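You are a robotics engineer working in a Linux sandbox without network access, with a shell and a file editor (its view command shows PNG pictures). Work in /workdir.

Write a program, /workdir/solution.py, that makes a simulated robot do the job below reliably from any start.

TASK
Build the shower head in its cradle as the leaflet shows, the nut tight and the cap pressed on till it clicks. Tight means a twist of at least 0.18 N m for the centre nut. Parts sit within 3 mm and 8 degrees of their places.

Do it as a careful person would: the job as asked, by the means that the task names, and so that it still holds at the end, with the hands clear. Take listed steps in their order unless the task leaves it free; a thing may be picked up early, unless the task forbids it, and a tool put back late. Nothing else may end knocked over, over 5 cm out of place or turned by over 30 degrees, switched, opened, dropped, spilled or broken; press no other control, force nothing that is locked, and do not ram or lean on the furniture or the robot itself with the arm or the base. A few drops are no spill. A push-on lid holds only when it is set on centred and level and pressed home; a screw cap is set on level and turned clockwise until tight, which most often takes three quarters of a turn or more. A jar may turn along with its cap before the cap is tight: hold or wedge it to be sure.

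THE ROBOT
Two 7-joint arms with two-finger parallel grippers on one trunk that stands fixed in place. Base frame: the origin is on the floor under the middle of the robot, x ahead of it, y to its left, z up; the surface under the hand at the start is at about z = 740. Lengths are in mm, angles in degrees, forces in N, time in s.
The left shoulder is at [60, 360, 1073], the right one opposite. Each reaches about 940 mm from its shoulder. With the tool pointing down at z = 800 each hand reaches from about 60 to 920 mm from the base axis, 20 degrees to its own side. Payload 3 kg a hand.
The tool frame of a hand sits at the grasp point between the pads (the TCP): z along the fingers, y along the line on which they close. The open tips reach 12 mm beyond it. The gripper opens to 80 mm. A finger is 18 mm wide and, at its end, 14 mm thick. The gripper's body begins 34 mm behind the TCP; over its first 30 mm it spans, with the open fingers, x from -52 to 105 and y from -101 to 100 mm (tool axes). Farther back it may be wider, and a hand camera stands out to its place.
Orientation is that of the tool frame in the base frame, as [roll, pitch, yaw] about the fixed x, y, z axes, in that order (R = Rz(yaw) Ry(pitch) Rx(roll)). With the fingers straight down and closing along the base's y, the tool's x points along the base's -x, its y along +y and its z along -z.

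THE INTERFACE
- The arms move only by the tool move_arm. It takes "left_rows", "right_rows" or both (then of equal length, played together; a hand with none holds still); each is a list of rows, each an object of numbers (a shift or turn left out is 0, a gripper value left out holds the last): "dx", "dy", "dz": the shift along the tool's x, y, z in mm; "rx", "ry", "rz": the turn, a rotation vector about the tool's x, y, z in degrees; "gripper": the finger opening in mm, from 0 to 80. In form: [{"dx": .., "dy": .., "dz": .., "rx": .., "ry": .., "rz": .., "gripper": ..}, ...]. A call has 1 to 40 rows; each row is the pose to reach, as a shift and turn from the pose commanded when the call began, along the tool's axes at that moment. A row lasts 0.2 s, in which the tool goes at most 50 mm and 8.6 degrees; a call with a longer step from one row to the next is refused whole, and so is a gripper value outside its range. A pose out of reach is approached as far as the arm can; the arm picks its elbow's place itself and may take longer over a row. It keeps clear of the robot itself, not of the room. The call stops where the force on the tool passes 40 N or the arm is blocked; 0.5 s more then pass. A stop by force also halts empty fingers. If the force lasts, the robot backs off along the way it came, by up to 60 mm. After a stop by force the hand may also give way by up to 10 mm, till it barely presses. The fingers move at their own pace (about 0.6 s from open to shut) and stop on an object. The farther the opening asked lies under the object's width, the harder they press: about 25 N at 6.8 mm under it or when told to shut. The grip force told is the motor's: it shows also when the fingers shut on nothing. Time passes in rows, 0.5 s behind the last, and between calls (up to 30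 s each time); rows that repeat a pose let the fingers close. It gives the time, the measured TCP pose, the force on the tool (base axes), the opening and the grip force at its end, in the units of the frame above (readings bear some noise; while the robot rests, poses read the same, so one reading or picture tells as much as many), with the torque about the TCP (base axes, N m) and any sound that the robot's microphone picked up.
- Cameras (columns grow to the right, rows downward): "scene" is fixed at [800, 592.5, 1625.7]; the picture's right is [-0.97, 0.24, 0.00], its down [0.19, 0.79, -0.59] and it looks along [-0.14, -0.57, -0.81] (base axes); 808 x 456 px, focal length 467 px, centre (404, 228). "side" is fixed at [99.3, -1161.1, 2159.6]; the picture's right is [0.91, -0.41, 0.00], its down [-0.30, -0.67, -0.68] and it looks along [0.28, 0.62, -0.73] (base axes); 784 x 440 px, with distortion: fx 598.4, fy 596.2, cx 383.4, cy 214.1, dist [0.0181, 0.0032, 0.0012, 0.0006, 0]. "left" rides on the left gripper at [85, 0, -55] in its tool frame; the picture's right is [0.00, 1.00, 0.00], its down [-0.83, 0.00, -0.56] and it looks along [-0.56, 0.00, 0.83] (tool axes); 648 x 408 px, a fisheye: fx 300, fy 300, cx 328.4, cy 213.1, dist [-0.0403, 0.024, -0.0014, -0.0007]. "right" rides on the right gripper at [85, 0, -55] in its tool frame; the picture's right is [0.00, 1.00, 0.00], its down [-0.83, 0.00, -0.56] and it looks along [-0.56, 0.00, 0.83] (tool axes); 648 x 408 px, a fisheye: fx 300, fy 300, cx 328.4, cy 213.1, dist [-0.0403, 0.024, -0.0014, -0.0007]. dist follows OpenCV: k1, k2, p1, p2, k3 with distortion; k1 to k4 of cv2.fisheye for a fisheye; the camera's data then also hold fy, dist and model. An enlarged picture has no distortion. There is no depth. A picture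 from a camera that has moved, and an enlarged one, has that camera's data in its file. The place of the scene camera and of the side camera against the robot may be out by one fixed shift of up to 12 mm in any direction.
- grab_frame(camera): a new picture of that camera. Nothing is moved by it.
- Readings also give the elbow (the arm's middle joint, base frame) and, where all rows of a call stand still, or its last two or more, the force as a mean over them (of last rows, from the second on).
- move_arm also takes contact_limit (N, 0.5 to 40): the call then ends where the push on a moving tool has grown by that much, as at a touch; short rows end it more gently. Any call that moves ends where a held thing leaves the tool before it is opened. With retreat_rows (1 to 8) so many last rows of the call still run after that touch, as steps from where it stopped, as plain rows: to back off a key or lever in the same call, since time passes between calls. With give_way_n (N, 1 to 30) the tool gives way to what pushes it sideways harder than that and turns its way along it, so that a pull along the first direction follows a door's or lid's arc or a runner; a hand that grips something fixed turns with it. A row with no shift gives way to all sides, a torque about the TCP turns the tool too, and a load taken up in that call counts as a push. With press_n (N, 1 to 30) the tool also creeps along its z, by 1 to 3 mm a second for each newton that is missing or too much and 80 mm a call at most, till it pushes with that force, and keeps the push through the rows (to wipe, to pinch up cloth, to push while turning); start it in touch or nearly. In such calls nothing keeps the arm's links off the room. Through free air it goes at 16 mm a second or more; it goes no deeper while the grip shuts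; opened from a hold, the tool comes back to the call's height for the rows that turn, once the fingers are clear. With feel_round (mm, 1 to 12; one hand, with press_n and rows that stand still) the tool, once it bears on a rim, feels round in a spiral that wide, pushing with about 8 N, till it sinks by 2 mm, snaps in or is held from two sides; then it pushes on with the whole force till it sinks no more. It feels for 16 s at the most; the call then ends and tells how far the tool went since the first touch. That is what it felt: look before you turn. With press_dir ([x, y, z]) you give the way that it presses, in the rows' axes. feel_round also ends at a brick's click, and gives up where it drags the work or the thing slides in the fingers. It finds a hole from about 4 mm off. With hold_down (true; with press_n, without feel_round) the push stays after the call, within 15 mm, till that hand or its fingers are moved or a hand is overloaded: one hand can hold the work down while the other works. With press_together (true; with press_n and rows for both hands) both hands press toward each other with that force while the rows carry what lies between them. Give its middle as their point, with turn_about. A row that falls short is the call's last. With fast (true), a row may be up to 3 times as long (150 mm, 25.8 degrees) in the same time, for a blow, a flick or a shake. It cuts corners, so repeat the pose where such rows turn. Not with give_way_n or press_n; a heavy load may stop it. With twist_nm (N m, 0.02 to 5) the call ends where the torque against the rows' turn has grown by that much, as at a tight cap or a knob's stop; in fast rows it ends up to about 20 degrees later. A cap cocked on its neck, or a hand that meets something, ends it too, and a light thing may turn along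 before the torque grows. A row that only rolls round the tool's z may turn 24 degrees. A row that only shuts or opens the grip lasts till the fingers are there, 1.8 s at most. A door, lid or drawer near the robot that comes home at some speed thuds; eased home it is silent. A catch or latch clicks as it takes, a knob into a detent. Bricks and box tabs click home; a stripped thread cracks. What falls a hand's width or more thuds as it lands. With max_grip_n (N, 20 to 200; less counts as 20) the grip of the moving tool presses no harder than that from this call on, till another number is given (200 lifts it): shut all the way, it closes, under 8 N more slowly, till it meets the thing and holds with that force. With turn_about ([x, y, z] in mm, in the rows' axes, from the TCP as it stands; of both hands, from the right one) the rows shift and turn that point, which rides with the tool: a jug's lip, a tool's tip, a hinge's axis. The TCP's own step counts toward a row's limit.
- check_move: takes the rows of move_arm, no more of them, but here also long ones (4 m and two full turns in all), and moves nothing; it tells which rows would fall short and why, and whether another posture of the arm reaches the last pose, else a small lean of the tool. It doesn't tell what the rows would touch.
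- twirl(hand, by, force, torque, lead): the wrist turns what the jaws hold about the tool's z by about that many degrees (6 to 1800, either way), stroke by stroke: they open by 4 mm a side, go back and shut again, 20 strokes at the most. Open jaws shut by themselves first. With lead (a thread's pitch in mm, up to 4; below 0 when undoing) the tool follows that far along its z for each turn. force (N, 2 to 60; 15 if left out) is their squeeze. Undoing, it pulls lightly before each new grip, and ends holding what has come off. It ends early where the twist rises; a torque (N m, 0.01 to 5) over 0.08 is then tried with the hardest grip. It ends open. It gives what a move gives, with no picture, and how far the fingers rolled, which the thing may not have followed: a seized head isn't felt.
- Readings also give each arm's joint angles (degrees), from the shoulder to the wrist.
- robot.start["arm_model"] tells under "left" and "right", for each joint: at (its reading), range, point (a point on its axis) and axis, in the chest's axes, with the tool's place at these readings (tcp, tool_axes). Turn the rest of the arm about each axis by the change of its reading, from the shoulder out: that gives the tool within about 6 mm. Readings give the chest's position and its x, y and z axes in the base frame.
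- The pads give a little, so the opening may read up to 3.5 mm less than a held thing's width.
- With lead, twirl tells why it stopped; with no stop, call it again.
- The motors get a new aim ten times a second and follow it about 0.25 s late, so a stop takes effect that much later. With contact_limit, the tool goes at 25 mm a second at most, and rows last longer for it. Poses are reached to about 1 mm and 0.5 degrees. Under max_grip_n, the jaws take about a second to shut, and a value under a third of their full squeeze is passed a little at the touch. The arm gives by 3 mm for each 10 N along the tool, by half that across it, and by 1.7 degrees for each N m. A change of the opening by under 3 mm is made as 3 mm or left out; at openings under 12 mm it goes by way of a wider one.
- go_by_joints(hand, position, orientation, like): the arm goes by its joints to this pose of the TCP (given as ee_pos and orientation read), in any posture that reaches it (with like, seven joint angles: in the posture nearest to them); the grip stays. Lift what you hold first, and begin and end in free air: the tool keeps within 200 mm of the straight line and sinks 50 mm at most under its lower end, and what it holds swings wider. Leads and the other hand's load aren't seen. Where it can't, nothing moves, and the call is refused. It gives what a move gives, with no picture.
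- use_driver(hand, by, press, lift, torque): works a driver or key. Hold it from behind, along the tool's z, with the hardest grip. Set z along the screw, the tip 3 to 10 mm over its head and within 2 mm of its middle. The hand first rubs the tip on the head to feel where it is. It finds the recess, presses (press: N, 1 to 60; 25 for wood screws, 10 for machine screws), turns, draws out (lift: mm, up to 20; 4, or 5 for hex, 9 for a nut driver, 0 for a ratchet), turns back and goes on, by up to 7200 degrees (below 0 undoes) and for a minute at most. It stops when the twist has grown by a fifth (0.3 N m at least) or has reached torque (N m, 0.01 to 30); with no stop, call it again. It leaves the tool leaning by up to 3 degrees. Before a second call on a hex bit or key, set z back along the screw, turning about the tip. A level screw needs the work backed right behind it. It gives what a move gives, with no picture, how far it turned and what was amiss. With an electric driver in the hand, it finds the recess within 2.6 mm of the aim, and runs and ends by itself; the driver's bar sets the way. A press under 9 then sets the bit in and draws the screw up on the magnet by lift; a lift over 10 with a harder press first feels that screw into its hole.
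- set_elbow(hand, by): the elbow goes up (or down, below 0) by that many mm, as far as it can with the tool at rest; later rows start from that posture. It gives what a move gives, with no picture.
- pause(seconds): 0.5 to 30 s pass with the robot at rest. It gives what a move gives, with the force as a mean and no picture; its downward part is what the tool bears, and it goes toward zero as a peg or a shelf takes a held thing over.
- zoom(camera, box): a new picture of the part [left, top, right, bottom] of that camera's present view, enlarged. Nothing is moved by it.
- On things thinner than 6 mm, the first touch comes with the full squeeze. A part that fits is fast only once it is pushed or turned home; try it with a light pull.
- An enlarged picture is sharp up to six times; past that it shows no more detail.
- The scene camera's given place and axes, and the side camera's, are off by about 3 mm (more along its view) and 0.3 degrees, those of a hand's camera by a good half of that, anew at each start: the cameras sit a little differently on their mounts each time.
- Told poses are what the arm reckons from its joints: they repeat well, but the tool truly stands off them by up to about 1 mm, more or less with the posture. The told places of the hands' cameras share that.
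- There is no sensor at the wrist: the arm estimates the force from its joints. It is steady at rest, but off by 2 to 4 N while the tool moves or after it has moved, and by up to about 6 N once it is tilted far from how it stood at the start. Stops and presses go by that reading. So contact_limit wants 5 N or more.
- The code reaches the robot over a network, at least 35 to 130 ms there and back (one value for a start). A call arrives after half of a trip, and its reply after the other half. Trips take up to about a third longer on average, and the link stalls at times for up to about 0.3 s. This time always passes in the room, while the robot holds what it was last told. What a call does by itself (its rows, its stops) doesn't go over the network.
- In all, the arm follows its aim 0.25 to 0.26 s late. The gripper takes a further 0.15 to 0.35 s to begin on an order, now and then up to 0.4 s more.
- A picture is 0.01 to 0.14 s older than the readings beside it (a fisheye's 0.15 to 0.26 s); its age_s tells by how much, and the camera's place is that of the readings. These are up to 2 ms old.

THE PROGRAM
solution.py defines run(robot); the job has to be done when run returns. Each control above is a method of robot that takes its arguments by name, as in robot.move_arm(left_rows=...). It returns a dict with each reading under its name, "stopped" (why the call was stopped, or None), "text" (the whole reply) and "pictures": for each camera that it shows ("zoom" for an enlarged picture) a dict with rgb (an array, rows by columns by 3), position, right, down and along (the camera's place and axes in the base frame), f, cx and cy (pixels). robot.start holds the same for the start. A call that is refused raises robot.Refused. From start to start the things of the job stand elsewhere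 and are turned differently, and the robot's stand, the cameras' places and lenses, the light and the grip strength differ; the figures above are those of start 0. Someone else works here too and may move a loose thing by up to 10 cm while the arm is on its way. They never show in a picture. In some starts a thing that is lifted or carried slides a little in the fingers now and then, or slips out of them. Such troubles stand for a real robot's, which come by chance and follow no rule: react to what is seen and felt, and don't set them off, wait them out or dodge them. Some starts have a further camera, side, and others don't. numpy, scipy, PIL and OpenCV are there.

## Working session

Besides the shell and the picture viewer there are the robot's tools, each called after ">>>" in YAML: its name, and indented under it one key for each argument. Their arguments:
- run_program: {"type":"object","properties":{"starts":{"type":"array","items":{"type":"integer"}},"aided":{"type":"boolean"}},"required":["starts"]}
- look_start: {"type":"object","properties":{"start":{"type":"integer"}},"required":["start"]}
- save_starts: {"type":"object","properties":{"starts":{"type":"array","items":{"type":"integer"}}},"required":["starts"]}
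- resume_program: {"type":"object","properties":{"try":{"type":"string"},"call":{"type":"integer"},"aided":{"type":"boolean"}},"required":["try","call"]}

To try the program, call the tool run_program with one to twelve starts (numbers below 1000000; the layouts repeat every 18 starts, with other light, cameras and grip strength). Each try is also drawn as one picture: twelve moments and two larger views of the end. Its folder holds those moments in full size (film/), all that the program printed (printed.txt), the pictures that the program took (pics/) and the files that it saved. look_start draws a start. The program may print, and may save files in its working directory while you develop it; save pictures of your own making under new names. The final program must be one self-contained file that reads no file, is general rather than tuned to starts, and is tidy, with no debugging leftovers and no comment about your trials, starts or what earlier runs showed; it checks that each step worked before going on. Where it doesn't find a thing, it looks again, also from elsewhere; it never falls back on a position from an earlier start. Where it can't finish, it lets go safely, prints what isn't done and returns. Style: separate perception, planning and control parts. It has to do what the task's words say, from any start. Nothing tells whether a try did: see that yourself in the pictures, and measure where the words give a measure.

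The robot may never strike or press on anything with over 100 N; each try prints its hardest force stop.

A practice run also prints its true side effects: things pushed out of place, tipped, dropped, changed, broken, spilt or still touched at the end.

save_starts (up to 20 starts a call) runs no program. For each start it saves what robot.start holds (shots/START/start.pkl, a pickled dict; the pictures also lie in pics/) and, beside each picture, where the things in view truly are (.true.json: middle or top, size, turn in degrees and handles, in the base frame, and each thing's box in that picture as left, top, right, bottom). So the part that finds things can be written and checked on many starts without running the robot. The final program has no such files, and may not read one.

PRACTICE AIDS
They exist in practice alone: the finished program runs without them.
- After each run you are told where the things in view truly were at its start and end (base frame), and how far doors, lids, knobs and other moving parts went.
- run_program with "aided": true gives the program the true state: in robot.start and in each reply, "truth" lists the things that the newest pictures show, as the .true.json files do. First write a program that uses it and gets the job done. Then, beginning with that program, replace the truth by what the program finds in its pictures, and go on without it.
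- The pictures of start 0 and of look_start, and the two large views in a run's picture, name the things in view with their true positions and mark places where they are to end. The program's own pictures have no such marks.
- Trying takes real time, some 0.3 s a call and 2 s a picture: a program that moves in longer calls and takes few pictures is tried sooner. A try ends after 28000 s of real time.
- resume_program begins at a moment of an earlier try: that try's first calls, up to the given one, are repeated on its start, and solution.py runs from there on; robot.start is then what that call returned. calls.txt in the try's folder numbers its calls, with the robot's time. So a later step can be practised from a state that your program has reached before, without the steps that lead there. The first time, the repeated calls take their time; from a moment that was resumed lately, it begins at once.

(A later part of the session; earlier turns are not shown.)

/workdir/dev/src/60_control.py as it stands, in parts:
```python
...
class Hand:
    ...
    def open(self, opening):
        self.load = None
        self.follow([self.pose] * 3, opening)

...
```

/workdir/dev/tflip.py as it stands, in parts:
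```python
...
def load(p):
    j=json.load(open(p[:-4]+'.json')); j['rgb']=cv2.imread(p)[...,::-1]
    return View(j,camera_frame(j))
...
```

>>> run_program:
  starts: [200,204,209]
  aided: true

```text
start 200: the program ran to its end; ended at 1120 s after 566 calls; force stops 0; side effects: none; picture: runs/058_start200/film.png
truly, at the start (base frame, mm): white strainer middle [446.0, 105.0, 744.0], turned -146.0 degrees; flow limiter middle [474.0, -266.0, 744.0], turned 49.0 degrees; rubber seal middle [585.0, 245.0, 753.0], turned -90.0 degrees; pod carrier middle [629.0, 434.0, 747.0], turned -12.0 degrees; rain pod middle [623.0, -63.0, 750.0], turned 2.0 degrees; mist pod middle [380.0, -64.0, 750.0], turned -56.0 degrees; rain pod middle [517.0, -16.0, 750.0], turned -180.0 degrees; mist pod middle [799.0, 35.0, 750.0], turned 22.0 degrees; rain pod middle [536.0, -92.0, 750.0], turned 87.0 degrees; mist pod middle [732.0, -62.0, 750.0], turned -167.0 degrees; pulse turbine middle [802.0, -60.0, 745.0], turned 177.0 degrees; spray face middle [677.0, -332.0, 750.0], turned 154.0 degrees; centre nut middle [532.0, 30.0, 746.0], turned 10.0 degrees; trim cap middle [760.0, 339.0, 748.0], turned 2.0 degrees; shower housing middle [650.0, 50.0, 796.0], turned -90.0 degrees
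truly, at the end (base frame, mm): white strainer middle [487.0, 440.0, 744.0], turned 55.0 degrees; flow limiter middle [538.0, -338.0, 744.0], turned 58.0 degrees; rubber seal middle [585.0, 245.0, 753.0], turned -90.0 degrees; pod carrier middle [629.0, 434.0, 747.0], turned -12.0 degrees; rain pod middle [623.0, -63.0, 750.0], turned 2.0 degrees; mist pod middle [380.0, -64.0, 750.0], turned -56.0 degrees; rain pod middle [517.0, -16.0, 750.0], turned -180.0 degrees; mist pod middle [799.0, 35.0, 750.0], turned 22.0 degrees; rain pod middle [536.0, -92.0, 750.0], turned 87.0 degrees; mist pod middle [732.0, -62.0, 750.0], turned -167.0 degrees; pulse turbine middle [802.0, -60.0, 745.0], turned 177.0 degrees; spray face middle [677.0, -332.0, 750.0], turned 154.0 degrees; centre nut middle [513.0, -416.0, 746.0], turned -137.0 degrees; trim cap middle [760.0, 339.0, 748.0], turned 2.0 degrees
Trying again: the fingers met something over the strainer.
Trying again: the flow limiter slipped out of the right hand.
Trying again: the right hand was stopped: it fell short of its goal.
Trying again: the right hand was stopped: it fell short of its goal.
Trying again: the right hand was stopped: it fell short of its goal.

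start 204: the program crashed; ended at 192 s after 126 calls; force stops 0; side effects: none; picture: runs/058_start204/film.png
truly, at the start (base frame, mm): white strainer middle [819.0, -71.0, 744.0], turned -149.0 degrees; flow limiter middle [774.0, -150.0, 744.0], turned -10.0 degrees; rubber seal middle [585.0, 95.0, 753.0], turned -90.0 degrees; pod carrier middle [765.0, 95.0, 757.0], turned -90.0 degrees; rain pod middle [476.0, -309.0, 750.0], turned 81.0 degrees; mist pod middle [545.0, -401.0, 750.0], turned 159.0 degrees; rain pod middle [636.0, -335.0, 750.0], turned 56.0 degrees; mist pod middle [560.0, -532.0, 750.0], turned -45.0 degrees; rain pod middle [603.0, -253.0, 750.0], turned -75.0 degrees; mist pod middle [552.0, -268.0, 750.0], turned 10.0 degrees; pulse turbine middle [932.0, -351.0, 745.0], turned -95.0 degrees; spray face middle [749.0, -472.0, 750.0], turned -92.0 degrees; centre nut middle [516.0, 267.0, 746.0], turned 46.0 degrees; trim cap middle [679.0, 249.0, 748.0], turned -114.0 degrees; shower housing middle [650.0, -100.0, 796.0], turned -90.0 degrees
truly, at the end (base frame, mm): white strainer middle [446.0, -402.0, 744.0], turned -82.0 degrees; flow limiter middle [774.0, -150.0, 744.0], turned -10.0 degrees; rubber seal middle [585.0, 95.0, 753.0], turned -90.0 degrees; pod carrier middle [765.0, 95.0, 757.0], turned -90.0 degrees; rain pod middle [476.0, -309.0, 750.0], turned 81.0 degrees; mist pod middle [545.0, -401.0, 750.0], turned 159.0 degrees; rain pod middle [636.0, -335.0, 750.0], turned 56.0 degrees; mist pod middle [560.0, -532.0, 750.0], turned -45.0 degrees; rain pod middle [603.0, -253.0, 750.0], turned -75.0 degrees; mist pod middle [552.0, -268.0, 750.0], turned 10.0 degrees; pulse turbine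 middle [932.0, -351.0, 745.0], turned -95.0 degrees; spray face middle [749.0, -472.0, 750.0], turned -92.0 degrees; centre nut middle [516.0, 267.0, 746.0], turned 46.0 degrees; trim cap middle [679.0, 249.0, 748.0], turned -114.0 degrees; shower housing middle [650.0, -100.0, 796.0], turned -90.0 degrees
 its goal.
Trying again: the right hand was stopped: it fell short of its goal.
Trying again: the right hand was stopped: it fell short of its goal.
Trying again: the right hand was stopped: it fell short of its goal.
Trying again: the right hand was stopped: it fell short of its goal.
Trying again: the right hand was stopped: it fell short of its goal.
Trying again: the right hand was stopped: it fell short of its goal.
Trying again: the right hand was stopped: it fell short of its goal.
Trying again: the right hand was stopped: it fell short of its goal.
Trying again: the right hand was stopped: it fell short of its goal.
Trying again: the right hand was stopped: it fell short of its goal.
Trying again: the right hand was stopped: it fell short of its goal.
Trying again: the right hand was stopped: it fell short of its goal.
Trying again: the right hand was stopped: it fell short of its goal.
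Traceback (most recent call last):
  File "solution.py", line 2325, in run
    (globals().get('experiment') or _main)(p)
    ~~~~~~~~~~~~~~~~~~~~~~~~~~~~~~~~~~~~~~^^^
  File "solution.py", line 2359, in experiment
    f.retrieve(model)
    ~~~~~~~~~~^^^^^^^
  File "solution.py", line 2313, in g
    return f(self, *a)
  File "solution.py", line 2265, in g
    try: r = f(self, *a, **k)
             ~^^^^^^^^^^^^^^^
  File "solution.py", line 1806, in retrieve
    self.survey()
    ~~~~~~~~~~~^^
  File "solution.py", line 2265, in g
    try: r = f(self, *a, **k)
             ~^^^^^^^^^^^^^^^
  File "solution.py", line 1748, in survey
    self.persist(self.lookout.survey, self.world)
    ~~~~~~~~~~~~^^^^^^^^^^^^^^^^^^^^^^^^^^^^^^^^^
  File "solution.py", line 1739, in persist
    return action(*arguments)
  File "solution.py", line 1696, in survey
    world.update(self._top_view(world.table, self.VIEWPOINTS))
                 ~~~~~~~~~~~~~~^^^^^^^^^^^^^^^^^^^^^^^^^^^^^^
  File "solution.py", line 1654, in _top_view
    hand.park(table)
    ~~~~~~~~~^^^^^^^
  File "solution.py", line 1624, in park
    self.move(above, above, goal, rest=0)
    ~~~~~~~~~^^^^^^^^^^^^^^^^^^^^^^^^^^^^
  File "solution.py", line 1568, in move
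    raise Trouble(f"the {self.name} hand was stopped: {stopped}")
<run_path>.Trouble: the right hand was stopped: it fell short of its goal

start 209: the program ran to its end; ended at 1221 s after 636 calls; force stops 0; side effects: none; picture: runs/058_start209/film.png
truly, at the start (base frame, mm): white strainer middle [409.0, -50.0, 744.0], turned -7.0 degrees; flow limiter middle [517.0, -145.0, 744.0], turned -53.0 degrees; rubber seal middle [585.0, 198.0, 753.0], turned -91.0 degrees; pod carrier middle [765.0, 195.0, 757.0], turned -90.0 degrees; rain pod middle [588.0, -304.0, 750.0], turned -17.0 degrees; mist pod middle [513.0, -89.0, 750.0], turned 123.0 degrees; rain pod middle [358.0, -365.0, 750.0], turned -128.0 degrees; mist pod middle [478.0, -318.0, 750.0], turned -176.0 degrees; rain pod middle [613.0, -209.0, 750.0], turned 112.0 degrees; mist pod middle [507.0, -404.0, 750.0], turned -70.0 degrees; pulse turbine middle [694.0, -360.0, 745.0], turned -175.0 degrees; spray face middle [759.0, -272.0, 757.0], turned 28.0 degrees; centre nut middle [596.0, 335.0, 746.0], turned -5.0 degrees; trim cap middle [843.0, 318.0, 748.0], turned -60.0 degrees; shower housing middle [650.0, 0.0, 796.0], turned -90.0 degrees
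truly, at the end (base frame, mm): white strainer middle [589.0, -387.0, 744.0], turned -63.0 degrees; flow limiter middle [429.0, -383.0, 744.0], turned -86.0 degrees; rubber seal middle [585.0, 198.0, 753.0], turned -91.0 degrees; pod carrier middle [765.0, 195.0, 757.0], turned -90.0 degrees; rain pod middle [588.0, -304.0, 750.0], turned -17.0 degrees; mist pod middle [513.0, -89.0, 750.0], turned 123.0 degrees; rain pod middle [358.0, -365.0, 750.0], turned -128.0 degrees; mist pod middle [478.0, -318.0, 750.0], turned -176.0 degrees; rain pod middle [613.0, -209.0, 750.0], turned 112.0 degrees; mist pod middle [507.0, -404.0, 750.0], turned -70.0 degrees; pulse turbine middle [694.0, -360.0, 745.0], turned -175.0 degrees; spray face middle [759.0, -272.0, 757.0], turned 28.0 degrees; centre nut middle [508.0, 368.0, 746.0], turned 40.0 degrees; trim cap middle [843.0, 318.0, 748.0], turned -60.0 degrees
Trying again: the fingers didn't close on the flow limiter.
```

```bash
cd /workdir; grep -v "fit[0-9]" runs/058_start204/log.txt | sed -n '/BELIEVED/,$p' | cut -c1-420 | head -70
```

```text
BELIEVED tilt 180.0
>> take grasp(strainer@[818.   -72.   749.16] tilt 180.0 yaw 0.0 R yaw -30 lean -15 open 44 cost 99.3)  [call 62]
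#63 t=106.5 R  n=35 g=44.0  -> [816.4, -71.6, 817.9] [-179.9, 15.0, 150.0] F[-1.0, -1.5, -0.8] T[0.23, -0.06, 0.0] w=44.0 gf=0.0 J[8,68,27,55,-45,57,72] 
#65 t=108.0 R  n=3 g=  -> [816.1, -69.8, 785.7] [-179.9, 15.0, 150.0] F[-0.2, -1.6, 0.2] T[0.27, 0.1, 0.01] w=44.0 gf=0.1 J[10,72,26,53,-45,55,72] 
#66 t=110.4 R  n=9 g= {'contact_limit': 7.0} -> [816.5, -69.0, 759.0] [179.8, 15.2, 149.9] F[0.4, -1.1, 0.2] T[0.23, 0.03, -0.01] w=44.0 gf=0.0 J[10,75,25,50,-45,54,72] 
#67 t=112.2 R  n=2 g=0.0 {'max_grip_n': 30.0} -> [816.5, -69.0, 759.0] [179.8, 15.3, 149.9] F[1.3, -1.3, 1.8] T[0.08, 0.07, -0.05] w=32.8 gf=29.6 J[11,75,25,50,-45,54,72] 
#68 t=112.9 R  n=1 g=  -> [816.5, -68.9, 759.0] [179.8, 15.3, 149.9] F[1.4, -1.2, 1.7] T[0.09, 0.08, -0.04] w=32.8 gf=29.1 J[11,75,25,50,-45,54,72] 
   TRUE #69 white strainer [819.0, -71.0, 759.0] yaw -149.0 tilt 0
#69 t=114.1 R  n=3 g=  -> [816.3, -69.1, 773.8] [179.8, 15.3, 149.9] F[-0.2, -0.9, -0.2] T[0.25, 0.13, -0.01] w=32.8 gf=28.4 J[9,74,28,52,-48,55,73] 
<< take grasp(strainer@[818.6  -70.94 749.34] tilt 179.9 yaw 0.0 R yaw -30 lean -15 open 44 cost 99.3)
>> put_aside   [call 69]
   TRUE #70 white strainer [459.0, -391.0, 788.0] yaw -62.0 tilt 68
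#70 t=121.8 R  n=35 g=  -> [468.0, -383.4, 797.4] [-179.8, -52.3, -140.1] F[1.3, 1.5, 2.2] T[0.3, 0.05, 0.17] w=32.8 gf=29.3 J[-33,42,42,119,-47,90,2] 
>> measure_load   [call 70]
<< measure_load True
   load [ 0.85 -0.09  7.33] [-148.94  -87.3    16.93]
   TRUE #72 white strainer [458.0, -393.0, 775.0] yaw -61.0 tilt 69
#72 t=123.1 R  n=2 g=  -> [467.9, -385.3, 783.9] [-179.9, -53.9, -140.1] F[-0.6, 0.8, 1.4] T[0.26, -0.03, 0.08] w=32.8 gf=28.9 J[-32,45,41,117,-47,91,2] 
   TRUE #73 white strainer [459.0, -392.0, 757.0] yaw -61.0 tilt 69
#73 t=125.2 R  n=8 g= {'contact_limit': 7.0} -> [468.6, -385.0, 765.9] [-179.8, -54.0, -140.2] F[-0.1, 1.2, 6.3] T[0.14, 0.16, 0.18] w=32.8 gf=29.4 J[-30,47,39,116,-48,90,3] 
   TRUE #74 white strainer [446.0, -402.0, 744.0] yaw -82.0 tilt 0
#74 t=127.2 R  n=3 g=44.0  -> [468.8, -384.9, 766.0] [-179.8, -53.9, -140.1] F[0.5, 1.3, -0.6] T[0.11, 0.1, 0.19] w=43.7 gf=0.0 J[-30,47,39,116,-48,90,3] 
#75 t=128.4 R  n=3 g=  -> [468.5, -385.6, 794.2] [179.8, -54.3, -139.8] F[-0.3, 2.7, 0.3] T[-0.08, 0.03, 0.19] w=43.7 gf=0.0 J[-31,44,40,117,-46,91,1] 
BELIEVED tilt 113.03823725661593
>> take grasp(strainer@[ 463.53 -389.1   761.36] tilt 113.0 yaw 95.8 R yaw 39 lean -85 open 44 cost 40.0)  [call 75]
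#76 t=133.7 R  n=17 g=44.0  -> [457.4, -393.6, 826.3] [-173.5, 27.9, -139.2] F[0.1, -2.1, -1.6] T[0.17, 0.07, 0.19] w=43.7 gf=0.2 J[-88,36,57,148,-123,4,44] 
#78 t=135.3 R  n=3 g=  -> [457.6, -393.4, 795.0] [-173.5, 27.9, -139.2] F[1.9, -0.8, -2.5] T[0.15, 0.09, 0.13] w=43.7 gf=0.1 J[-87,45,54,146,-129,10,44] 
#79 t=137.7 R  n=9 g= {'contact_limit': 7.0} -> [458.4, -392.9, 766.9] [-173.9, 28.6, -139.4] F[-1.1, -2.6, -1.1] T[0.25, -0.25, 0.14] w=43.7 gf=0.1 J[-86,51,51,144,-134,13,46] 
#80 t=139.8 R  n=2 g=0.0 {'max_grip_n': 30.0} -> [458.4, -392.9, 766.9] [-173.9, 28.6, -139.4] F[-1.0, -2.7, -1.2] T[0.25, -0.22, 0.15] w=0.0 gf=31.9 J[-86,51,51,144,-134,13,46] 
#81 t=140.6 R  n=1 g=  -> [458.4, -392.9, 766.9] [-173.9, 28.6, -139.4] F[-1.0, -2.7, -1.2] T[0.25, -0.23, 0.16] w=0.0 gf=32.3 J[-86,51,51,144,-134,13,46] 
!! TROUBLE in take: the fingers didn't close on the strainer
>> clear_hands   [call 81]
>> let_go   [call 81]
#82 t=143.0 R  n=9 g=  -> [458.4, -392.8, 900.3] [-173.9, 28.5, -139.6] F[1.1, -2.5, -1.2] T[0.26, 0.08, 0.11] w=0.0 gf=31.6 J[-75,10,47,149,-114,-18,50] 
#83 t=144.8 R  n=10 g=  -> [436.2, -394.9, 971.6] [-176.3, 17.7, -155.6] F[1.3, -2.3, -2.3] T[0.23, 0.19, -0.07] w=0.0 gf=32.2 J[-71,-7,55,138,-154,-33,120] right hand out of reach, approached as far as the arm can: row 6 (row 6: joint 6, 7 at its end (1 is at the shoulder); short by 5.0 mm and 2.0 degrees)
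=== FLIPPED strainer
>> retrieve strainer  [call 83]
>> find_stray strainer  [call 83]
>> hunt strainer [649.99 -99.26 801.16] 82.0  [call 83]
#84 t=146.7 R  n=25 g=80.0  -> [441.2, -386.8, 968.0] [-176.3, 17.5, -156.5] F[0.4, -0.1, -1.7] T[0.06, 0.04, -0.01] w=80.1 gf=0.1 J[-82,-8,66,138,-151,-32,120] right hand out of reach, approached as far as the arm can: row 3 (row 3: joint 6, 7 at its end (1 is at the shoulder); short by 10.0 mm and 2.0 degrees)
!! TROUBLE in hunt: the right hand was stopped: it fell short of its goal
!! TROUBLE in find_stray: the right hand was stopped: it fell short of its goal
>> clear_hands   [call 84]
>> let_go   [call 84]
#85 t=147.5 R  n=1 g=  -> [441.1, -387.2, 967.9] [-176.3, 17.6, -156.5] F[-0.4, -1.9, -2.4] T[0.24, -0.1, 0.02] w=80.1 gf=0.1 J[-82,-8,66,138,-151,-32,120] 
#86 t=148.7 R  n=6 g=  -> [440.0, -387.4, 968.1] [-176.3, 17.6, -157.0] F[1.1, -1.8, 0.9] T[0.23, 0.12, 0.06] w=80.1 gf=0.0 J[-81,-8,66,138,-151,-32,120] right hand out of reach, approached as far as the arm can: row 3 (row 3: joint 6, 7 at its end (1 is at the shoulder); short by 17.0 mm and 7.0 degrees)
>> find_stray strainer  [call 86]
>> hunt strainer [649.99 -99.26 801.16] 82.0  [call 86]
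#87 t=150.0 R  n=25 g=80.0  -> [445.2, -379.7, 963.8] [-176.0, 17.1, -158.3] F[-1.1, -0.5, -0.6] T[0.12, -0.16, -0.04] w=80.1 gf=0.1 J[-90,-11,75,138,-148,-33,120] right hand out of reach, approached as far as the arm can: row 3 (row 3: joint 6, 7 at its end (1 is at the shoulder); short by 10.0 mm and 2.0 degrees)
!! TROUBLE in hunt: the right hand was stopped: it fell short of its goal
!! TROUBLE in find_stray: the right hand was stopped: it fell short of its goal
>> clear_hands   [call 87]
>> let_go   [call 87]
#88 t=150.7 R  n=1 g=  -> [444.7, -380.1, 963.8] [-176.0, 17.1, -158.3] F[-0.8, -1.0, -1.4] T[0.21, -0.16, -0.01] w=80.1 gf=0.0 J[-90,-11,75,138,-148,-33,120] 
#89 t=151.9 R  n=6 g=  -> [443.7, -380.4, 963.5] [-176.1, 17.1, -158.8] F[-0.5, -1.4, -1.1] T[0.24, -0.1, 0.02] w=80.1 gf=0.0 J[-89,-11,74,138,-147,-33,120] right hand out of reach, approached as far as the arm can: row 3 (row 3: joint 6, 7 at its end (1 is at the shoulder); short by 18.0 mm and 7.0 degrees)
>> find_stray strainer  [call 89]
>> hunt strainer [649.99 -99.26 801.16] 82.0  [call 89]
#90 t=153.2 R  n=24 g=80.0  -> [446.8, -376.2, 961.9] [-176.0, 17.1, -159.3] F[0.1, -1.2, -1.1] T[0.09, -0.08, 0.01] w=80.1 gf=0.0 J[-91,-12,77,138,-146,-33,120] right hand out of reach, approached as far as the arm can: row 3 (row 3: joint 6, 7 at its end (1 is at the shoulder); short by 15.0 mm and 3.0 degrees)
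!! TROUBLE in hunt: the right hand was stopped: it fell short of its goal
!! TROUBLE in find_stray: the right hand was stopped: it fell short of its goal
>> clear_hands   [call 90]
>> let_go   [call 90]
#91 t=154.0 R  n=1 g=  -> [446.2, -377.0, 961.6] [-176.1, 17.1, -159.3] F[0.3, -2.5, -0.7] T[0.22, -0.05, 0.04] w=80.1 gf=0.0 J[-91,-12,77,138,-146,-33,120] 
#92 t=155.2 R  n=6 g=  -> [445.1, -377.5, 961.6] [-176.1, 17.1, -159.8] F[0.9, -2.6, -1.2] T[0.31, 0.02, 0.08] w=80.1 gf=0.1 J[-91,-12,76,138,-146,-33,120] right hand out of reach, approached as far as the arm can: row 3 (row 3: joint 6, 7 at its end (1 is at the shoulder); short by 19.0 mm and 6.0 degrees)
>> find_stray strainer  [call 92]
>> hunt strainer [649.99 -99.26 801.16] 82.0  [call 92]
#93 t=156.4 R  n=24 g=80.0  -> [447.8, -373.8, 959.9] [-176.1, 17.1, -160.3] F[0.6, -1.8, 0.0] T[0.28, 0.06, 0.06] w=80.1 gf=0.1 J[-93,-13,78,138,-145,-33,120] right hand out of reach, approached as far as the arm can: row 3 (row 3: joint 6, 7 at its end (1 is at the shoulder); short by 15.0 mm and 3.0 degrees)
!! TROUBLE in hunt: the right hand was stopped: it fell short of its goal
!! TROUBLE in find_stray: the right hand was stopped: it fell short of its goal
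>> clear_hands   [call 93]
```

```bash
cd /workdir; for s in 200 209; do echo == $s; grep -E "HYP|===|TROUBLE|<< hunt|TRUE.*(strainer|limiter|nut)|BELIEVED|>> hunt" runs/058_start$s/log.txt | awk '/TRUE/{last=$0;next} {if(last!=""){print last;last=""} print}' | awk '/>> hunt/{skip=($0~/82.0/)} !(skip&&/HYP|>> hunt/)' | sed -E 's/ yaw [-0-9.]+//; s/ axis \[[^]]*\]//' | cut -c1-130; done | head -190
```

```text
== 200
   TRUE #1 centre nut [532.0, 30.0, 746.0] tilt 0
BELIEVED tilt 180.0
   TRUE #76 white strainer [508.0, 361.0, 757.0] tilt 88
BELIEVED tilt 103.17335237342162
!! TROUBLE in take: the fingers met something over the strainer
=== FLIPPED strainer
>> hunt strainer [510.   360.   745.18] 14  [call 116]
   HYP strainer@[504.18 362.14 757.89] tilt 87.6 support 0.75
   HYP strainer@[504.29 362.33 758.29] tilt 87.7 support 0.82
   HYP strainer@[514.34 360.75 761.83] tilt 94.7 support 0.55
   HYP strainer@[514.23 360.64 761.43] tilt 94.9 support 0.58
<< hunt strainer@[504.29 362.33 758.29] tilt 87.7
   TRUE #134 white strainer [487.0, 440.0, 744.0] tilt 0
>> hunt strainer [486.   440.   745.18] 14  [call 168]
   HYP strainer@[486.85 439.06 741.03] tilt 0.2 support 0.91
   HYP strainer@[486.89 439.12 750.21] tilt 178.9 support 0.49
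   HYP strainer@[486.92 439.18 750.52] tilt 178.4 support 0.52
   HYP strainer@[486.88 439.07 741.08] tilt 0.2 support 0.91
=== RETRIEVED strainer
BELIEVED tilt 180.0
   TRUE #187 flow limiter [539.0, -361.0, 752.0] tilt 88
BELIEVED tilt 102.58467248453415
   TRUE #196 flow limiter [553.0, -341.0, 744.0] tilt 180
!! TROUBLE in put_aside: the flow limiter slipped out of the right hand
=== FLIPPED flow limiter
>> hunt flow limiter [ 552.   -342.    744.93] 14  [call 232]
   HYP flow limiter@[ 551.88 -340.7   739.39] tilt 1.4 support 0.79
   HYP flow limiter@[ 552.23 -341.16  750.04] tilt 179.9 support 0.97
   HYP flow limiter@[ 552.24 -341.18  750.07] tilt 179.9 support 0.94
   HYP flow limiter@[ 551.84 -340.65  739.25] tilt 1.3 support 0.77
<< hunt flow limiter@[ 552.23 -341.16  750.04] tilt 179.9
   TRUE #250 flow limiter [506.0, -399.0, 752.0] tilt 88
>> hunt flow limiter [ 504.   -402.    744.93] 14  [call 285]
   HYP flow limiter@[ 502.51 -402.23  753.71] tilt 93.6 support 0.63
   HYP flow limiter@[ 502.55 -402.31  753.96] tilt 93.6 support 0.62
   HYP flow limiter@[ 509.03 -397.44  754.79] tilt 87.8 support 0.75
   HYP flow limiter@[ 509.   -397.37  754.64] tilt 87.7 support 0.77
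<< hunt flow limiter@[ 509.   -397.37  754.64] tilt 87.7
   TRUE #303 flow limiter [538.0, -338.0, 744.0] tilt 0
>> hunt flow limiter [ 536.   -338.    744.93] 14  [call 340]
   HYP flow limiter@[ 537.2  -337.95  741.34] tilt 0.1 support 0.96
   HYP flow limiter@[ 537.17 -337.95  750.12] tilt 178.2 support 0.56
   HYP flow limiter@[ 537.06 -337.79  750.05] tilt 176.7 support 0.55
   HYP flow limiter@[ 537.21 -337.97  741.38] tilt 0.1 support 0.97
=== RETRIEVED flow limiter
BELIEVED tilt 180.0
   TRUE #354 centre nut [541.0, -243.0, 792.0] tilt 72
!! TROUBLE in put_aside: the right hand was stopped: it fell short of its goal
   TRUE #355 centre nut [536.0, -262.0, 794.0] tilt 76
!! TROUBLE in put_aside: the right hand was stopped: it fell short of its goal
   TRUE #356 centre nut [497.0, -273.0, 746.0] tilt 180
=== FLIPPED centre nut
>> hunt centre nut [ 496.   -274.    746.68] 14  [call 393]
   HYP centre nut@[ 496.89 -272.9   739.83] tilt 0.3 support 0.68
   HYP centre nut@[ 496.39 -272.46  751.54] tilt 179.6 support 0.84
   HYP centre nut@[ 496.34 -272.39  751.43] tilt 179.5 support 0.86
   HYP centre nut@[ 496.89 -272.87  739.82] tilt 0.3 support 0.65
<< hunt centre nut@[ 496.34 -272.39  751.43] tilt 179.5
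   TRUE #407 centre nut [514.0, -391.0, 794.0] tilt 118
!! TROUBLE in put_aside: the right hand was stopped: it fell short of its goal
   TRUE #408 centre nut [514.0, -391.0, 793.0] tilt 118
!! TROUBLE in put_aside: the right hand was stopped: it fell short of its goal
   TRUE #409 centre nut [531.0, -401.0, 746.0] tilt 180
>> hunt centre nut [ 530.   -402.    746.68] 14  [call 446]
   HYP centre nut@[ 530.45 -400.54  738.74] tilt 0.3 support 0.66
   HYP centre nut@[ 530.35 -400.39  751.45] tilt 179.8 support 0.84
   HYP centre nut@[ 530.35 -400.39  751.42] tilt 179.8 support 0.84
   HYP centre nut@[ 530.52 -400.6   738.98] tilt 0.2 support 0.64
<< hunt centre nut@[ 530.35 -400.39  751.45] tilt 179.8
   TRUE #464 centre nut [461.0, -355.0, 755.0] tilt 89
>> hunt centre nut [ 458.   -354.    746.68] 14  [call 500]
   HYP centre nut@[ 457.08 -351.87  749.57] tilt 50.7 support 0.27
   HYP centre nut@[ 457.27 -351.52  757.04] tilt 88.2 support 0.72
   HYP centre nut@[ 464.16 -359.84  759.08] tilt 129.6 support 0.23
   HYP centre nut@[ 466.44 -361.43  759.53] tilt 94.3 support 0.34
<< hunt centre nut@[ 457.27 -351.52  757.04] tilt 88.2
   TRUE #516 centre nut [515.0, -416.0, 784.0] tilt 11
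!! TROUBLE in put_aside: the right hand was stopped: it fell short of its goal
   TRUE #519 centre nut [516.0, -417.0, 783.0] tilt 10
!! TROUBLE in put_aside: the right hand was stopped: it fell short of its goal
   TRUE #520 centre nut [513.0, -416.0, 746.0] tilt 0
>> hunt centre nut [ 514.   -418.    746.68] 14  [call 558]
   HYP centre nut@[ 512.92 -415.62  739.99] tilt 0.1 support 0.81
   HYP centre nut@[ 512.9  -415.58  739.92] tilt 0.1 support 0.81
   HYP centre nut@[ 512.99 -415.86  753.49] tilt 175.9 support 0.51
   HYP centre nut@[ 512.87 -415.56  752.9 ] tilt 176.1 support 0.49
=== RETRIEVED centre nut
== 209
   TRUE #1 centre nut [596.0, 335.0, 746.0] tilt 0
BELIEVED tilt 180.0
   TRUE #74 white strainer [590.0, -383.0, 757.0] tilt 88
BELIEVED tilt 102.5498595096259
   TRUE #87 white strainer [586.0, -387.0, 744.0] tilt 180
BELIEVED tilt 23.192566469345962
=== FLIPPED strainer
>> hunt strainer [ 584.   -386.    744.46] 14  [call 124]
   HYP strainer@[ 585.7  -386.94  740.51] tilt 0.9 support 0.71
   HYP strainer@[ 585.59 -386.69  749.18] tilt 179.6 support 0.88
   HYP strainer@[ 585.58 -386.68  749.15] tilt 179.6 support 0.88
   HYP strainer@[ 585.6  -386.73  740.3 ] tilt 0.2 support 0.68
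<< hunt strainer@[ 585.59 -386.69  749.18] tilt 179.6
   TRUE #143 white strainer [561.0, -464.0, 757.0] tilt 88
>> hunt strainer [ 564.   -462.    744.46] 14  [call 177]
   HYP strainer@[ 565.32 -461.82  757.47] tilt 87.6 support 0.74
   HYP strainer@[ 557.85 -467.43  759.78] tilt 93.5 support 0.59
   HYP strainer@[ 557.92 -467.55  759.82] tilt 93.6 support 0.57
   HYP strainer@[ 565.25 -461.76  757.65] tilt 87.6 support 0.77
<< hunt strainer@[ 565.25 -461.76  757.65] tilt 87.6
   TRUE #195 white strainer [589.0, -387.0, 744.0] tilt 0
>> hunt strainer [ 588.   -386.    744.46] 14  [call 232]
   HYP strainer@[ 589.13 -386.6   740.4 ] tilt 0.4 support 0.91
   HYP strainer@[ 589.19 -386.64  749.35] tilt 179.7 support 0.51
   HYP strainer@[ 589.17 -386.62  749.27] tilt 179.5 support 0.51
   HYP strainer@[ 589.11 -386.58  740.35] tilt 0.5 support 0.91
=== RETRIEVED strainer
BELIEVED tilt 180.0
   TRUE #250 flow limiter [529.0, -255.0, 752.0] tilt 88
BELIEVED tilt 102.89217767260212
   TRUE #263 flow limiter [529.0, -254.0, 744.0] tilt 180
BELIEVED tilt 22.914440649061433
=== FLIPPED flow limiter
>> hunt flow limiter [ 528.   -254.    744.21] 14  [call 299]
   HYP flow limiter@[ 528.63 -253.86  738.8 ] tilt 1.5 support 0.79
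   HYP flow limiter@[ 528.99 -254.15  749.25] tilt 179.8 support 0.94
   HYP flow limiter@[ 529.02 -254.17  749.35] tilt 179.7 support 0.94
   HYP flow limiter@[ 528.61 -253.86  738.79] tilt 1.4 support 0.78
<< hunt flow limiter@[ 529.02 -254.17  749.35] tilt 179.7
   TRUE #306 flow limiter [542.0, -178.0, 744.0] tilt 180
!! TROUBLE in take: the fingers didn't close on the flow limiter
>> hunt flow limiter [ 542.   -178.    744.21] 14  [call 348]
   HYP flow limiter@[ 542.14 -177.13  738.5 ] tilt 1.4 support 0.76
   HYP flow limiter@[ 542.59 -177.48  749.14] tilt 179.8 support 0.94
   HYP flow limiter@[ 542.57 -177.46  749.08] tilt 179.8 support 0.94
   HYP flow limiter@[ 542.25 -177.22  738.73] tilt 1.5 support 0.78
<< hunt flow limiter@[ 542.57 -177.46  749.08] tilt 179.8
   TRUE #366 flow limiter [527.0, -252.0, 752.0] tilt 88
>> hunt flow limiter [ 526.   -252.    744.21] 14  [call 402]
   HYP flow limiter@[ 529.33 -248.56  752.88] tilt 87.6 support 0.71
   HYP flow limiter@[ 525.11 -255.52  752.78] tilt 93.7 support 0.58
   HYP flow limiter@[ 525.07 -255.45  752.55] tilt 93.6 support 0.58
   HYP flow limiter@[ 529.37 -248.59  752.96] tilt 87.7 support 0.71
<< hunt flow limiter@[ 529.37 -248.59  752.96] tilt 87.7
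   TRUE #420 flow limiter [429.0, -383.0, 744.0] tilt 0
>> hunt flow limiter [ 428.   -382.    744.21] 14  [call 457]
   HYP flow limiter@[ 428.78 -382.89  740.93] tilt 0.4 support 0.95
   HYP flow limiter@[ 428.73 -382.68  750.11] tilt 179.0 support 0.59
   HYP flow limiter@[ 428.69 -382.61  749.79] tilt 178.3 support 0.58
   HYP flow limiter@[ 428.75 -382.83  740.84] tilt 0.4 support 0.93
=== RETRIEVED flow limiter
BELIEVED tilt 180.0
   TRUE #476 centre nut [521.0, 369.0, 755.0] tilt 89
BELIEVED tilt 107.92373806870751
   TRUE #489 centre nut [519.0, 368.0, 746.0] tilt 180
BELIEVED tilt 33.0490332312999
=== FLIPPED centre nut
>> hunt centre nut [518.   368.   745.96] 14  [call 523]
   HYP centre nut@[519.14 368.81 740.04] tilt 1.5 support 0.68
   HYP centre nut@[518.93 368.49 752.24] tilt 179.7 support 0.89
   HYP centre nut@[518.9  368.45 752.15] tilt 179.7 support 0.88
   HYP centre nut@[519.14 368.75 739.96] tilt 1.5 support 0.67
<< hunt centre nut@[518.93 368.49 752.24] tilt 179.7
   TRUE #542 centre nut [586.0, 342.0, 755.0] tilt 89
>> hunt centre nut [586.   344.   745.96] 14  [call 575]
   HYP centre nut@[586.87 348.62 756.07] tilt 88.4 support 0.72
   HYP centre nut@[586.92 348.71 756.3 ] tilt 88.2 support 0.76
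   HYP centre nut@[583.84 335.16 754.46] tilt 94.9 support 0.50
   HYP centre nut@[584.93 337.35 756.98] tilt 91.0 support 0.54
<< hunt centre nut@[586.92 348.71 756.3 ] tilt 88.2
   TRUE #594 centre nut [508.0, 368.0, 746.0] tilt 0
>> hunt centre nut [508.   368.   745.96] 14  [call 628]
   HYP centre nut@[507.68 368.05 740.19] tilt 0.3 support 0.81
   HYP centre nut@[507.94 368.53 753.89] tilt 179.0 support 0.47
   HYP centre nut@[507.61 367.88 752.93] tilt 175.9 support 0.50
   HYP centre nut@[507.7  368.12 740.31] tilt 0.2 support 0.81
=== RETRIEVED centre nut
```

```bash
cd /workdir; grep -v "fit[0-9]" runs/058_start200/log.txt | grep -B7 -A6 -E "out of reach|met something" | grep -vE "^>>|^<<|TRUE|loose" | sed -E 's/ F\[[^]]*\] T\[[^]]*\]//; s/out of reach, approached as far as the arm can/OOR/' | cut -c1-300 | head -70; python3 - <<'E'
import pickle,glob
f=sorted(glob.glob('shots/*/start.pkl'))[0]
d=pickle.load(open(f,'rb'))
import json
print(f); print(json.dumps(d['arm_model']))
print(d['chest position'],d['chest axes'],d['right_joint angles'],d['left_joint angles'])
E
grep -h -o "(row [0-9]*: [^;]*;" runs/0[2-5]*/log.txt | sed 's/(row [0-9]*: //' | sort | uniq -c | sort -rn | head -20
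```

```text
#76 t=130.2 L  n=3 g=44.0  -> [515.1, 358.8, 767.4] [-179.7, -52.0, 165.6] w=43.7 gf=0.0 J[32,50,-30,102,12,85,-21] 
#77 t=131.4 L  n=3 g=  -> [515.2, 358.9, 797.3] [-179.7, -51.9, 165.6] w=43.7 gf=0.0 J[32,46,-31,103,10,87,-21] 
BELIEVED tilt 103.17335237342162
#78 t=136.9 L  n=17 g=44.0  -> [502.3, 359.6, 826.3] [173.6, 27.9, 163.0] w=43.7 gf=0.1 J[-39,24,44,159,29,-30,-47] 
#80 t=138.7 L  n=3 g=  -> [502.1, 359.3, 795.6] [174.0, 28.2, 163.6] w=43.7 gf=0.1 J[-16,26,16,158,7,-33,-25] 
#81 t=140.1 L  n=10 g= {'contact_limit': 7.0} -> [503.7, 359.7, 786.8] [173.7, 27.7, 163.0] w=43.7 gf=0.1 J[-8,27,6,158,0,-33,-18] left hand OOR: row 4 (row 4: joint 6 at its end (1 is at the shoulder); short by 3.0 mm and 0.0 degrees)
!! TROUBLE in take: the fingers met something over the strainer
#82 t=142.3 L  n=8 g=  -> [504.1, 360.2, 902.6] [173.6, 27.6, 163.0] w=43.7 gf=0.0 J[-18,0,12,163,-22,-12,1] 
#83 t=145.4 L  n=7 g=  -> [399.0, 399.3, 1019.2] [-179.8, 0.3, 179.7] w=43.7 gf=0.0 J[19,-38,-26,159,-19,57,8] 
=== FLIPPED strainer
--
#351 t=674.5 R  n=2 g=0.0 {'max_grip_n': 30.0} -> [528.8, 26.5, 758.9] [180.0, 24.9, -132.3] w=28.6 gf=27.2 J[31,41,12,125,22,-10,-32] 
#352 t=675.3 R  n=1 g=  -> [528.8, 26.5, 758.9] [180.0, 24.9, -132.3] w=28.6 gf=27.3 J[31,41,12,125,22,-10,-32] 
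#353 t=676.5 R  n=3 g=  -> [528.6, 26.0, 772.9] [180.0, 24.8, -132.3] w=28.6 gf=27.0 J[31,38,11,126,22,-9,-32] 
#354 t=682.4 R  n=29 g=  -> [530.3, -244.6, 800.5] [-179.5, -47.4, 6.0] w=28.2 gf=26.4 J[-12,22,24,141,-164,31,-18] right hand OOR: row 24 (row 24: joint 5 at its end (1 is at the shoulder); short by 4.0 mm and 2.0 degrees)
!! TROUBLE in put_aside: the right hand was stopped: it fell short of its goal
#355 t=686.4 R  n=8 g=  -> [525.1, -264.6, 801.8] [-179.6, -51.4, 14.9] w=28.2 gf=26.4 J[-95,99,61,149,-164,50,-118] right hand OOR: row 6 (row 6: joint 2, 5 at its end (1 is at the shoulder); short by 8.0 mm and 1.0 degrees)
!! TROUBLE in put_aside: the right hand was stopped: it fell short of its goal
#356 t=687.8 R  n=3 g=36.2  -> [525.2, -264.5, 801.8] [-179.6, -51.4, 14.9] w=36.4 gf=0.1 J[-95,99,61,149,-164,50,-118] 
#357 t=689.8 R  n=7 g=  -> [524.8, -263.8, 900.5] [-179.6, -51.3, 14.9] w=36.4 gf=0.2 J[-92,79,78,154,-146,47,-107] 
#358 t=695.2 R  n=24 g=  -> [424.8, -373.3, 1005.6] [-179.9, -10.1, -142.6] w=36.4 gf=0.2 J[-96,78,113,144,-62,103,14] 
#359 t=696.8 R  n=5 g=  -> [400.0, -399.8, 1019.8] [180.0, 0.1, 179.9] w=36.4 gf=0.1 J[-112,82,118,153,-62,95,44] 
--
#404 t=792.0 R  n=2 g=0.0 {'max_grip_n': 30.0} -> [494.5, -277.2, 758.8] [-179.9, 25.1, -126.2] w=28.6 gf=27.6 J[-20,31,33,136,109,2,-156] 
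#405 t=792.8 R  n=1 g=  -> [494.5, -277.2, 758.8] [-179.9, 25.1, -126.2] w=28.6 gf=27.8 J[-20,31,33,136,109,2,-156] 
#406 t=794.0 R  n=3 g=  -> [494.5, -277.1, 773.0] [-180.0, 25.1, -126.3] w=28.6 gf=27.6 J[-24,29,38,139,103,0,-150] 
#407 t=798.9 R  n=26 g=  -> [506.8, -386.3, 804.2] [-179.9, -36.6, -29.9] w=28.6 gf=28.3 J[61,44,-55,158,-12,-33,-116] right hand OOR: row 19 (row 19: joint 6 at its end (1 is at the shoulder); short by 6.0 mm and 7.0 degrees)
!! TROUBLE in put_aside: the right hand was stopped: it fell short of its goal
#408 t=800.2 R  n=10 g=  -> [506.4, -386.7, 803.8] [-179.9, -36.5, -29.4] w=28.6 gf=27.6 J[56,40,-49,159,-2,-33,-127] right hand OOR: row 3 (row 3: joint 6 at its end (1 is at the shoulder); short by 7.0 mm and 7.0 degrees)
!! TROUBLE in put_aside: the right hand was stopped: it fell short of its goal
#409 t=801.8 R  n=3 g=36.6  -> [506.4, -386.7, 803.9] [-179.9, -36.5, -29.4] w=36.6 gf=0.2 J[56,40,-49,159,-2,-33,-127] 
#410 t=803.8 R  n=7 g=  -> [505.7, -386.9, 900.0] [-179.9, -36.4, -29.4] w=36.6 gf=0.1 J[86,23,-80,164,3,-17,-141] 
#411 t=809.0 R  n=23 g=  -> [400.7, -398.5, 1020.8] [-179.8, 0.2, 179.6] w=36.6 gf=0.1 J[112,61,-123,155,49,76,-46] 
#412 t=814.3 R go_by_joints n= g= {'position': [400.7, -398.5, 1020.8], 'orientation': [-179.8, 0.2, 179.6], 'like': [0.0, 60.9, -0.0, 155.0, 0.0, 75.9, -0.0]} -> [400.4, -398.8, 1020.6] [-179.7, 0.2, 179.4] w=36.6 gf=0.1 J[-3,-34,-4,159,-3,55,-4] 
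--
#511 t=1010.2 R  n=2 g=0.0 {'max_grip_n': 30.0} -> [464.3, -358.0, 762.0] [-178.6, 28.3, -46.8] w=28.2 gf=27.8 J[-7,25,2,138,29,42,-164] 
#512 t=1011.0 R  n=1 g=  -> [464.4, -358.0, 762.0] [-178.6, 28.3, -46.8] w=28.2 gf=27.8 J[-7,25,2,138,29,42,-164] 
#513 t=1012.2 R  n=3 g=  -> [464.5, -357.8, 777.7] [-178.6, 28.3, -46.8] w=28.2 gf=27.9 J[-7,22,2,139,28,44,-162] 
#514 t=1018.3 R  n=18 g=  -> [507.4, -414.0, 792.7] [179.9, -49.7, -1.7] w=28.2 gf=28.2 J[-110,86,61,150,-164,45,-107] right hand OOR: row 14 (row 14: joint 5 at its end (1 is at the shoulder); short by 3.0 mm and 3.0 degrees)
   load [-5.21  0.05 10.75] [  8.31 -59.99 -16.18]
#516 t=1019.3 R  n=2 g=  -> [508.2, -415.6, 789.1] [179.9, -49.6, -1.1] w=28.2 gf=28.6 J[-117,98,57,151,-164,48,-122] right hand OOR: row 1 (row 1: joint 2, 5 at its end (1 is at the shoulder); short by 13.0 mm and 3.0 degrees)
!! TROUBLE in put_aside: the right hand was stopped: it fell short of its goal
#517 t=1021.0 R  n=7 g=  -> [508.9, -416.6, 791.6] [-179.7, -50.6, -0.4] w=28.2 gf=28.1 J[-118,98,57,150,-164,46,-123] right hand OOR: row 5 (row 5: joint 2, 5 at its end (1 is at the shoulder); short by 5.0 mm and 1.0 degrees)
   load [-5.32 -0.03 10.86] [  7.84 -60.02 -16.12]
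#519 t=1022.0 R  n=2 g=  -> [509.0, -416.8, 788.6] [-179.7, -50.6, 0.1] w=28.2 gf=27.9 J[-118,98,57,150,-164,45,-123] right hand OOR: row 1 (row 1: joint 2, 5 at its end (1 is at the shoulder); short by 13.0 mm and 2.0 degrees)
!! TROUBLE in put_aside: the right hand was stopped: it fell short of its goal
#520 t=1023.5 R  n=3 g=36.2  -> [509.0, -416.7, 788.8] [-179.6, -50.6, 0.1] w=36.4 gf=0.1 J[-118,98,57,150,-164,45,-123] 
#521 t=1025.7 R  n=8 g=  -> [509.1, -416.8, 900.1] [-179.6, -50.5, 0.1] w=36.4 gf=0.0 J[-116,78,78,157,-145,42,-112] 
#522 t=1031.1 R  n=24 g=  -> [417.2, -402.2, 1008.4] [-179.8, -7.7, -151.4] w=36.4 gf=0.0 J[-106,74,114,147,-60,96,15] 
#523 t=1032.5 R  n=4 g=  -> [400.7, -400.2, 1019.8] [179.8, -0.1, 180.0] w=36.4 gf=0.0 J[-116,75,118,153,-58,88,41] 
shots/0/start.pkl
{"left": {"at": [9.44, -15.21, 8.8, 134.57, 2.68, 60.52, 16.63], "range": [[-164.0, 164.0], [-99.0, 99.0], [-164.0, 164.0], [6.0, 174.0], [-164.0, 164.0], [-33.0, 179.0], [-209.0, 119.0]], "point": [[60.0, 360.0, 0.0], [60.0, 360.0, 0.0], [-21.8, 373.6, 304.9], [53.8, 348.2, 326.3], [411.8, 237.3, 208.9], [411.8, 237.3, 208.9], [496.0, 212.1, 101.9]], "axis": [[0.0, 0.0, -1.0], [0.164, 0.9865, 0.0], [0.2588, -0.043, -0.965], [0.3078, 0.9506, 0.0402], [-0.8339, 0.2492, 0.4925], [0.286, 0.9582, -0.0006], [0.0005, 0.0004, 1.0]], "slides": [false, false, false, false, false, false, false], "tcp": [496.0, 212.0, 1.9], "tool_axes": [[-1.0, -0.0002, 0.0005], [-0.0002, 1.0, -0.0004], [-0.0005, -0.0004, -1.0]]}, "right": {"at": [5.35, -20.98, 6.32, 145.29, 2.84, 55.7, 9.84], "range": [[-164.0, 164.0], [-99.0, 99.0], [-164.0, 164.0], [6.0, 174.0], [-164.0, 164.0], [-33.0, 179.0], [-209.0, 119.0]], "point": [[60.0, -360.0, 0.0], [60.0, -360.0, 0.0], [-52.7, -370.6, 295.0], [22.7, -354.4, 324.4],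 [380.3, -289.2, 175.5], [380.3, -289.2, 175.5], [466.8, -274.3, 68.3]], "axis": [[0.0, 0.0, 1.0], [-0.0933, 0.9956, 0.0], [-0.3565, -0.0334, 0.9337], [-0.195, 0.98, -0.0394], [0.8133, 0.1391, -0.565], [-0.1676, 0.9859, 0.0015], [-0.002, 0.0012, -1.0]], "slides": [false, false, false, false, false, false, false], "tcp": [466.6, -274.2, -31.7], "tool_axes": [[-1.0, 0.0034, 0.002], [0.0034, 1.0, 0.0012], [-0.002, 0.0012, -1.0]]}}
[0.1, 0.1, 1073.1] [[1.0, 0.0, 0.0], [0.0, 1.0, 0.0], [0.0, 0.0, 1.0]] [5.4, -21.0, 6.3, 145.3, 2.8, 55.7, 9.8] [9.4, -15.2, 8.8, 134.6, 2.7, 60.5, 16.6]
     35 the arm is stretched;
     30 joint 6, 7 at its end (1 is at the shoulder);
      9 joint 1 at its end (1 is at the shoulder);
      5 joint 6 at its end (1 is at the shoulder);
      4 joint 2, 5 at its end (1 is at the shoulder);
      2 the arm would meet the robot's body;
      2 joint 5 at its end (1 is at the shoulder);
      2 joint 4 at its end (1 is at the shoulder);
```

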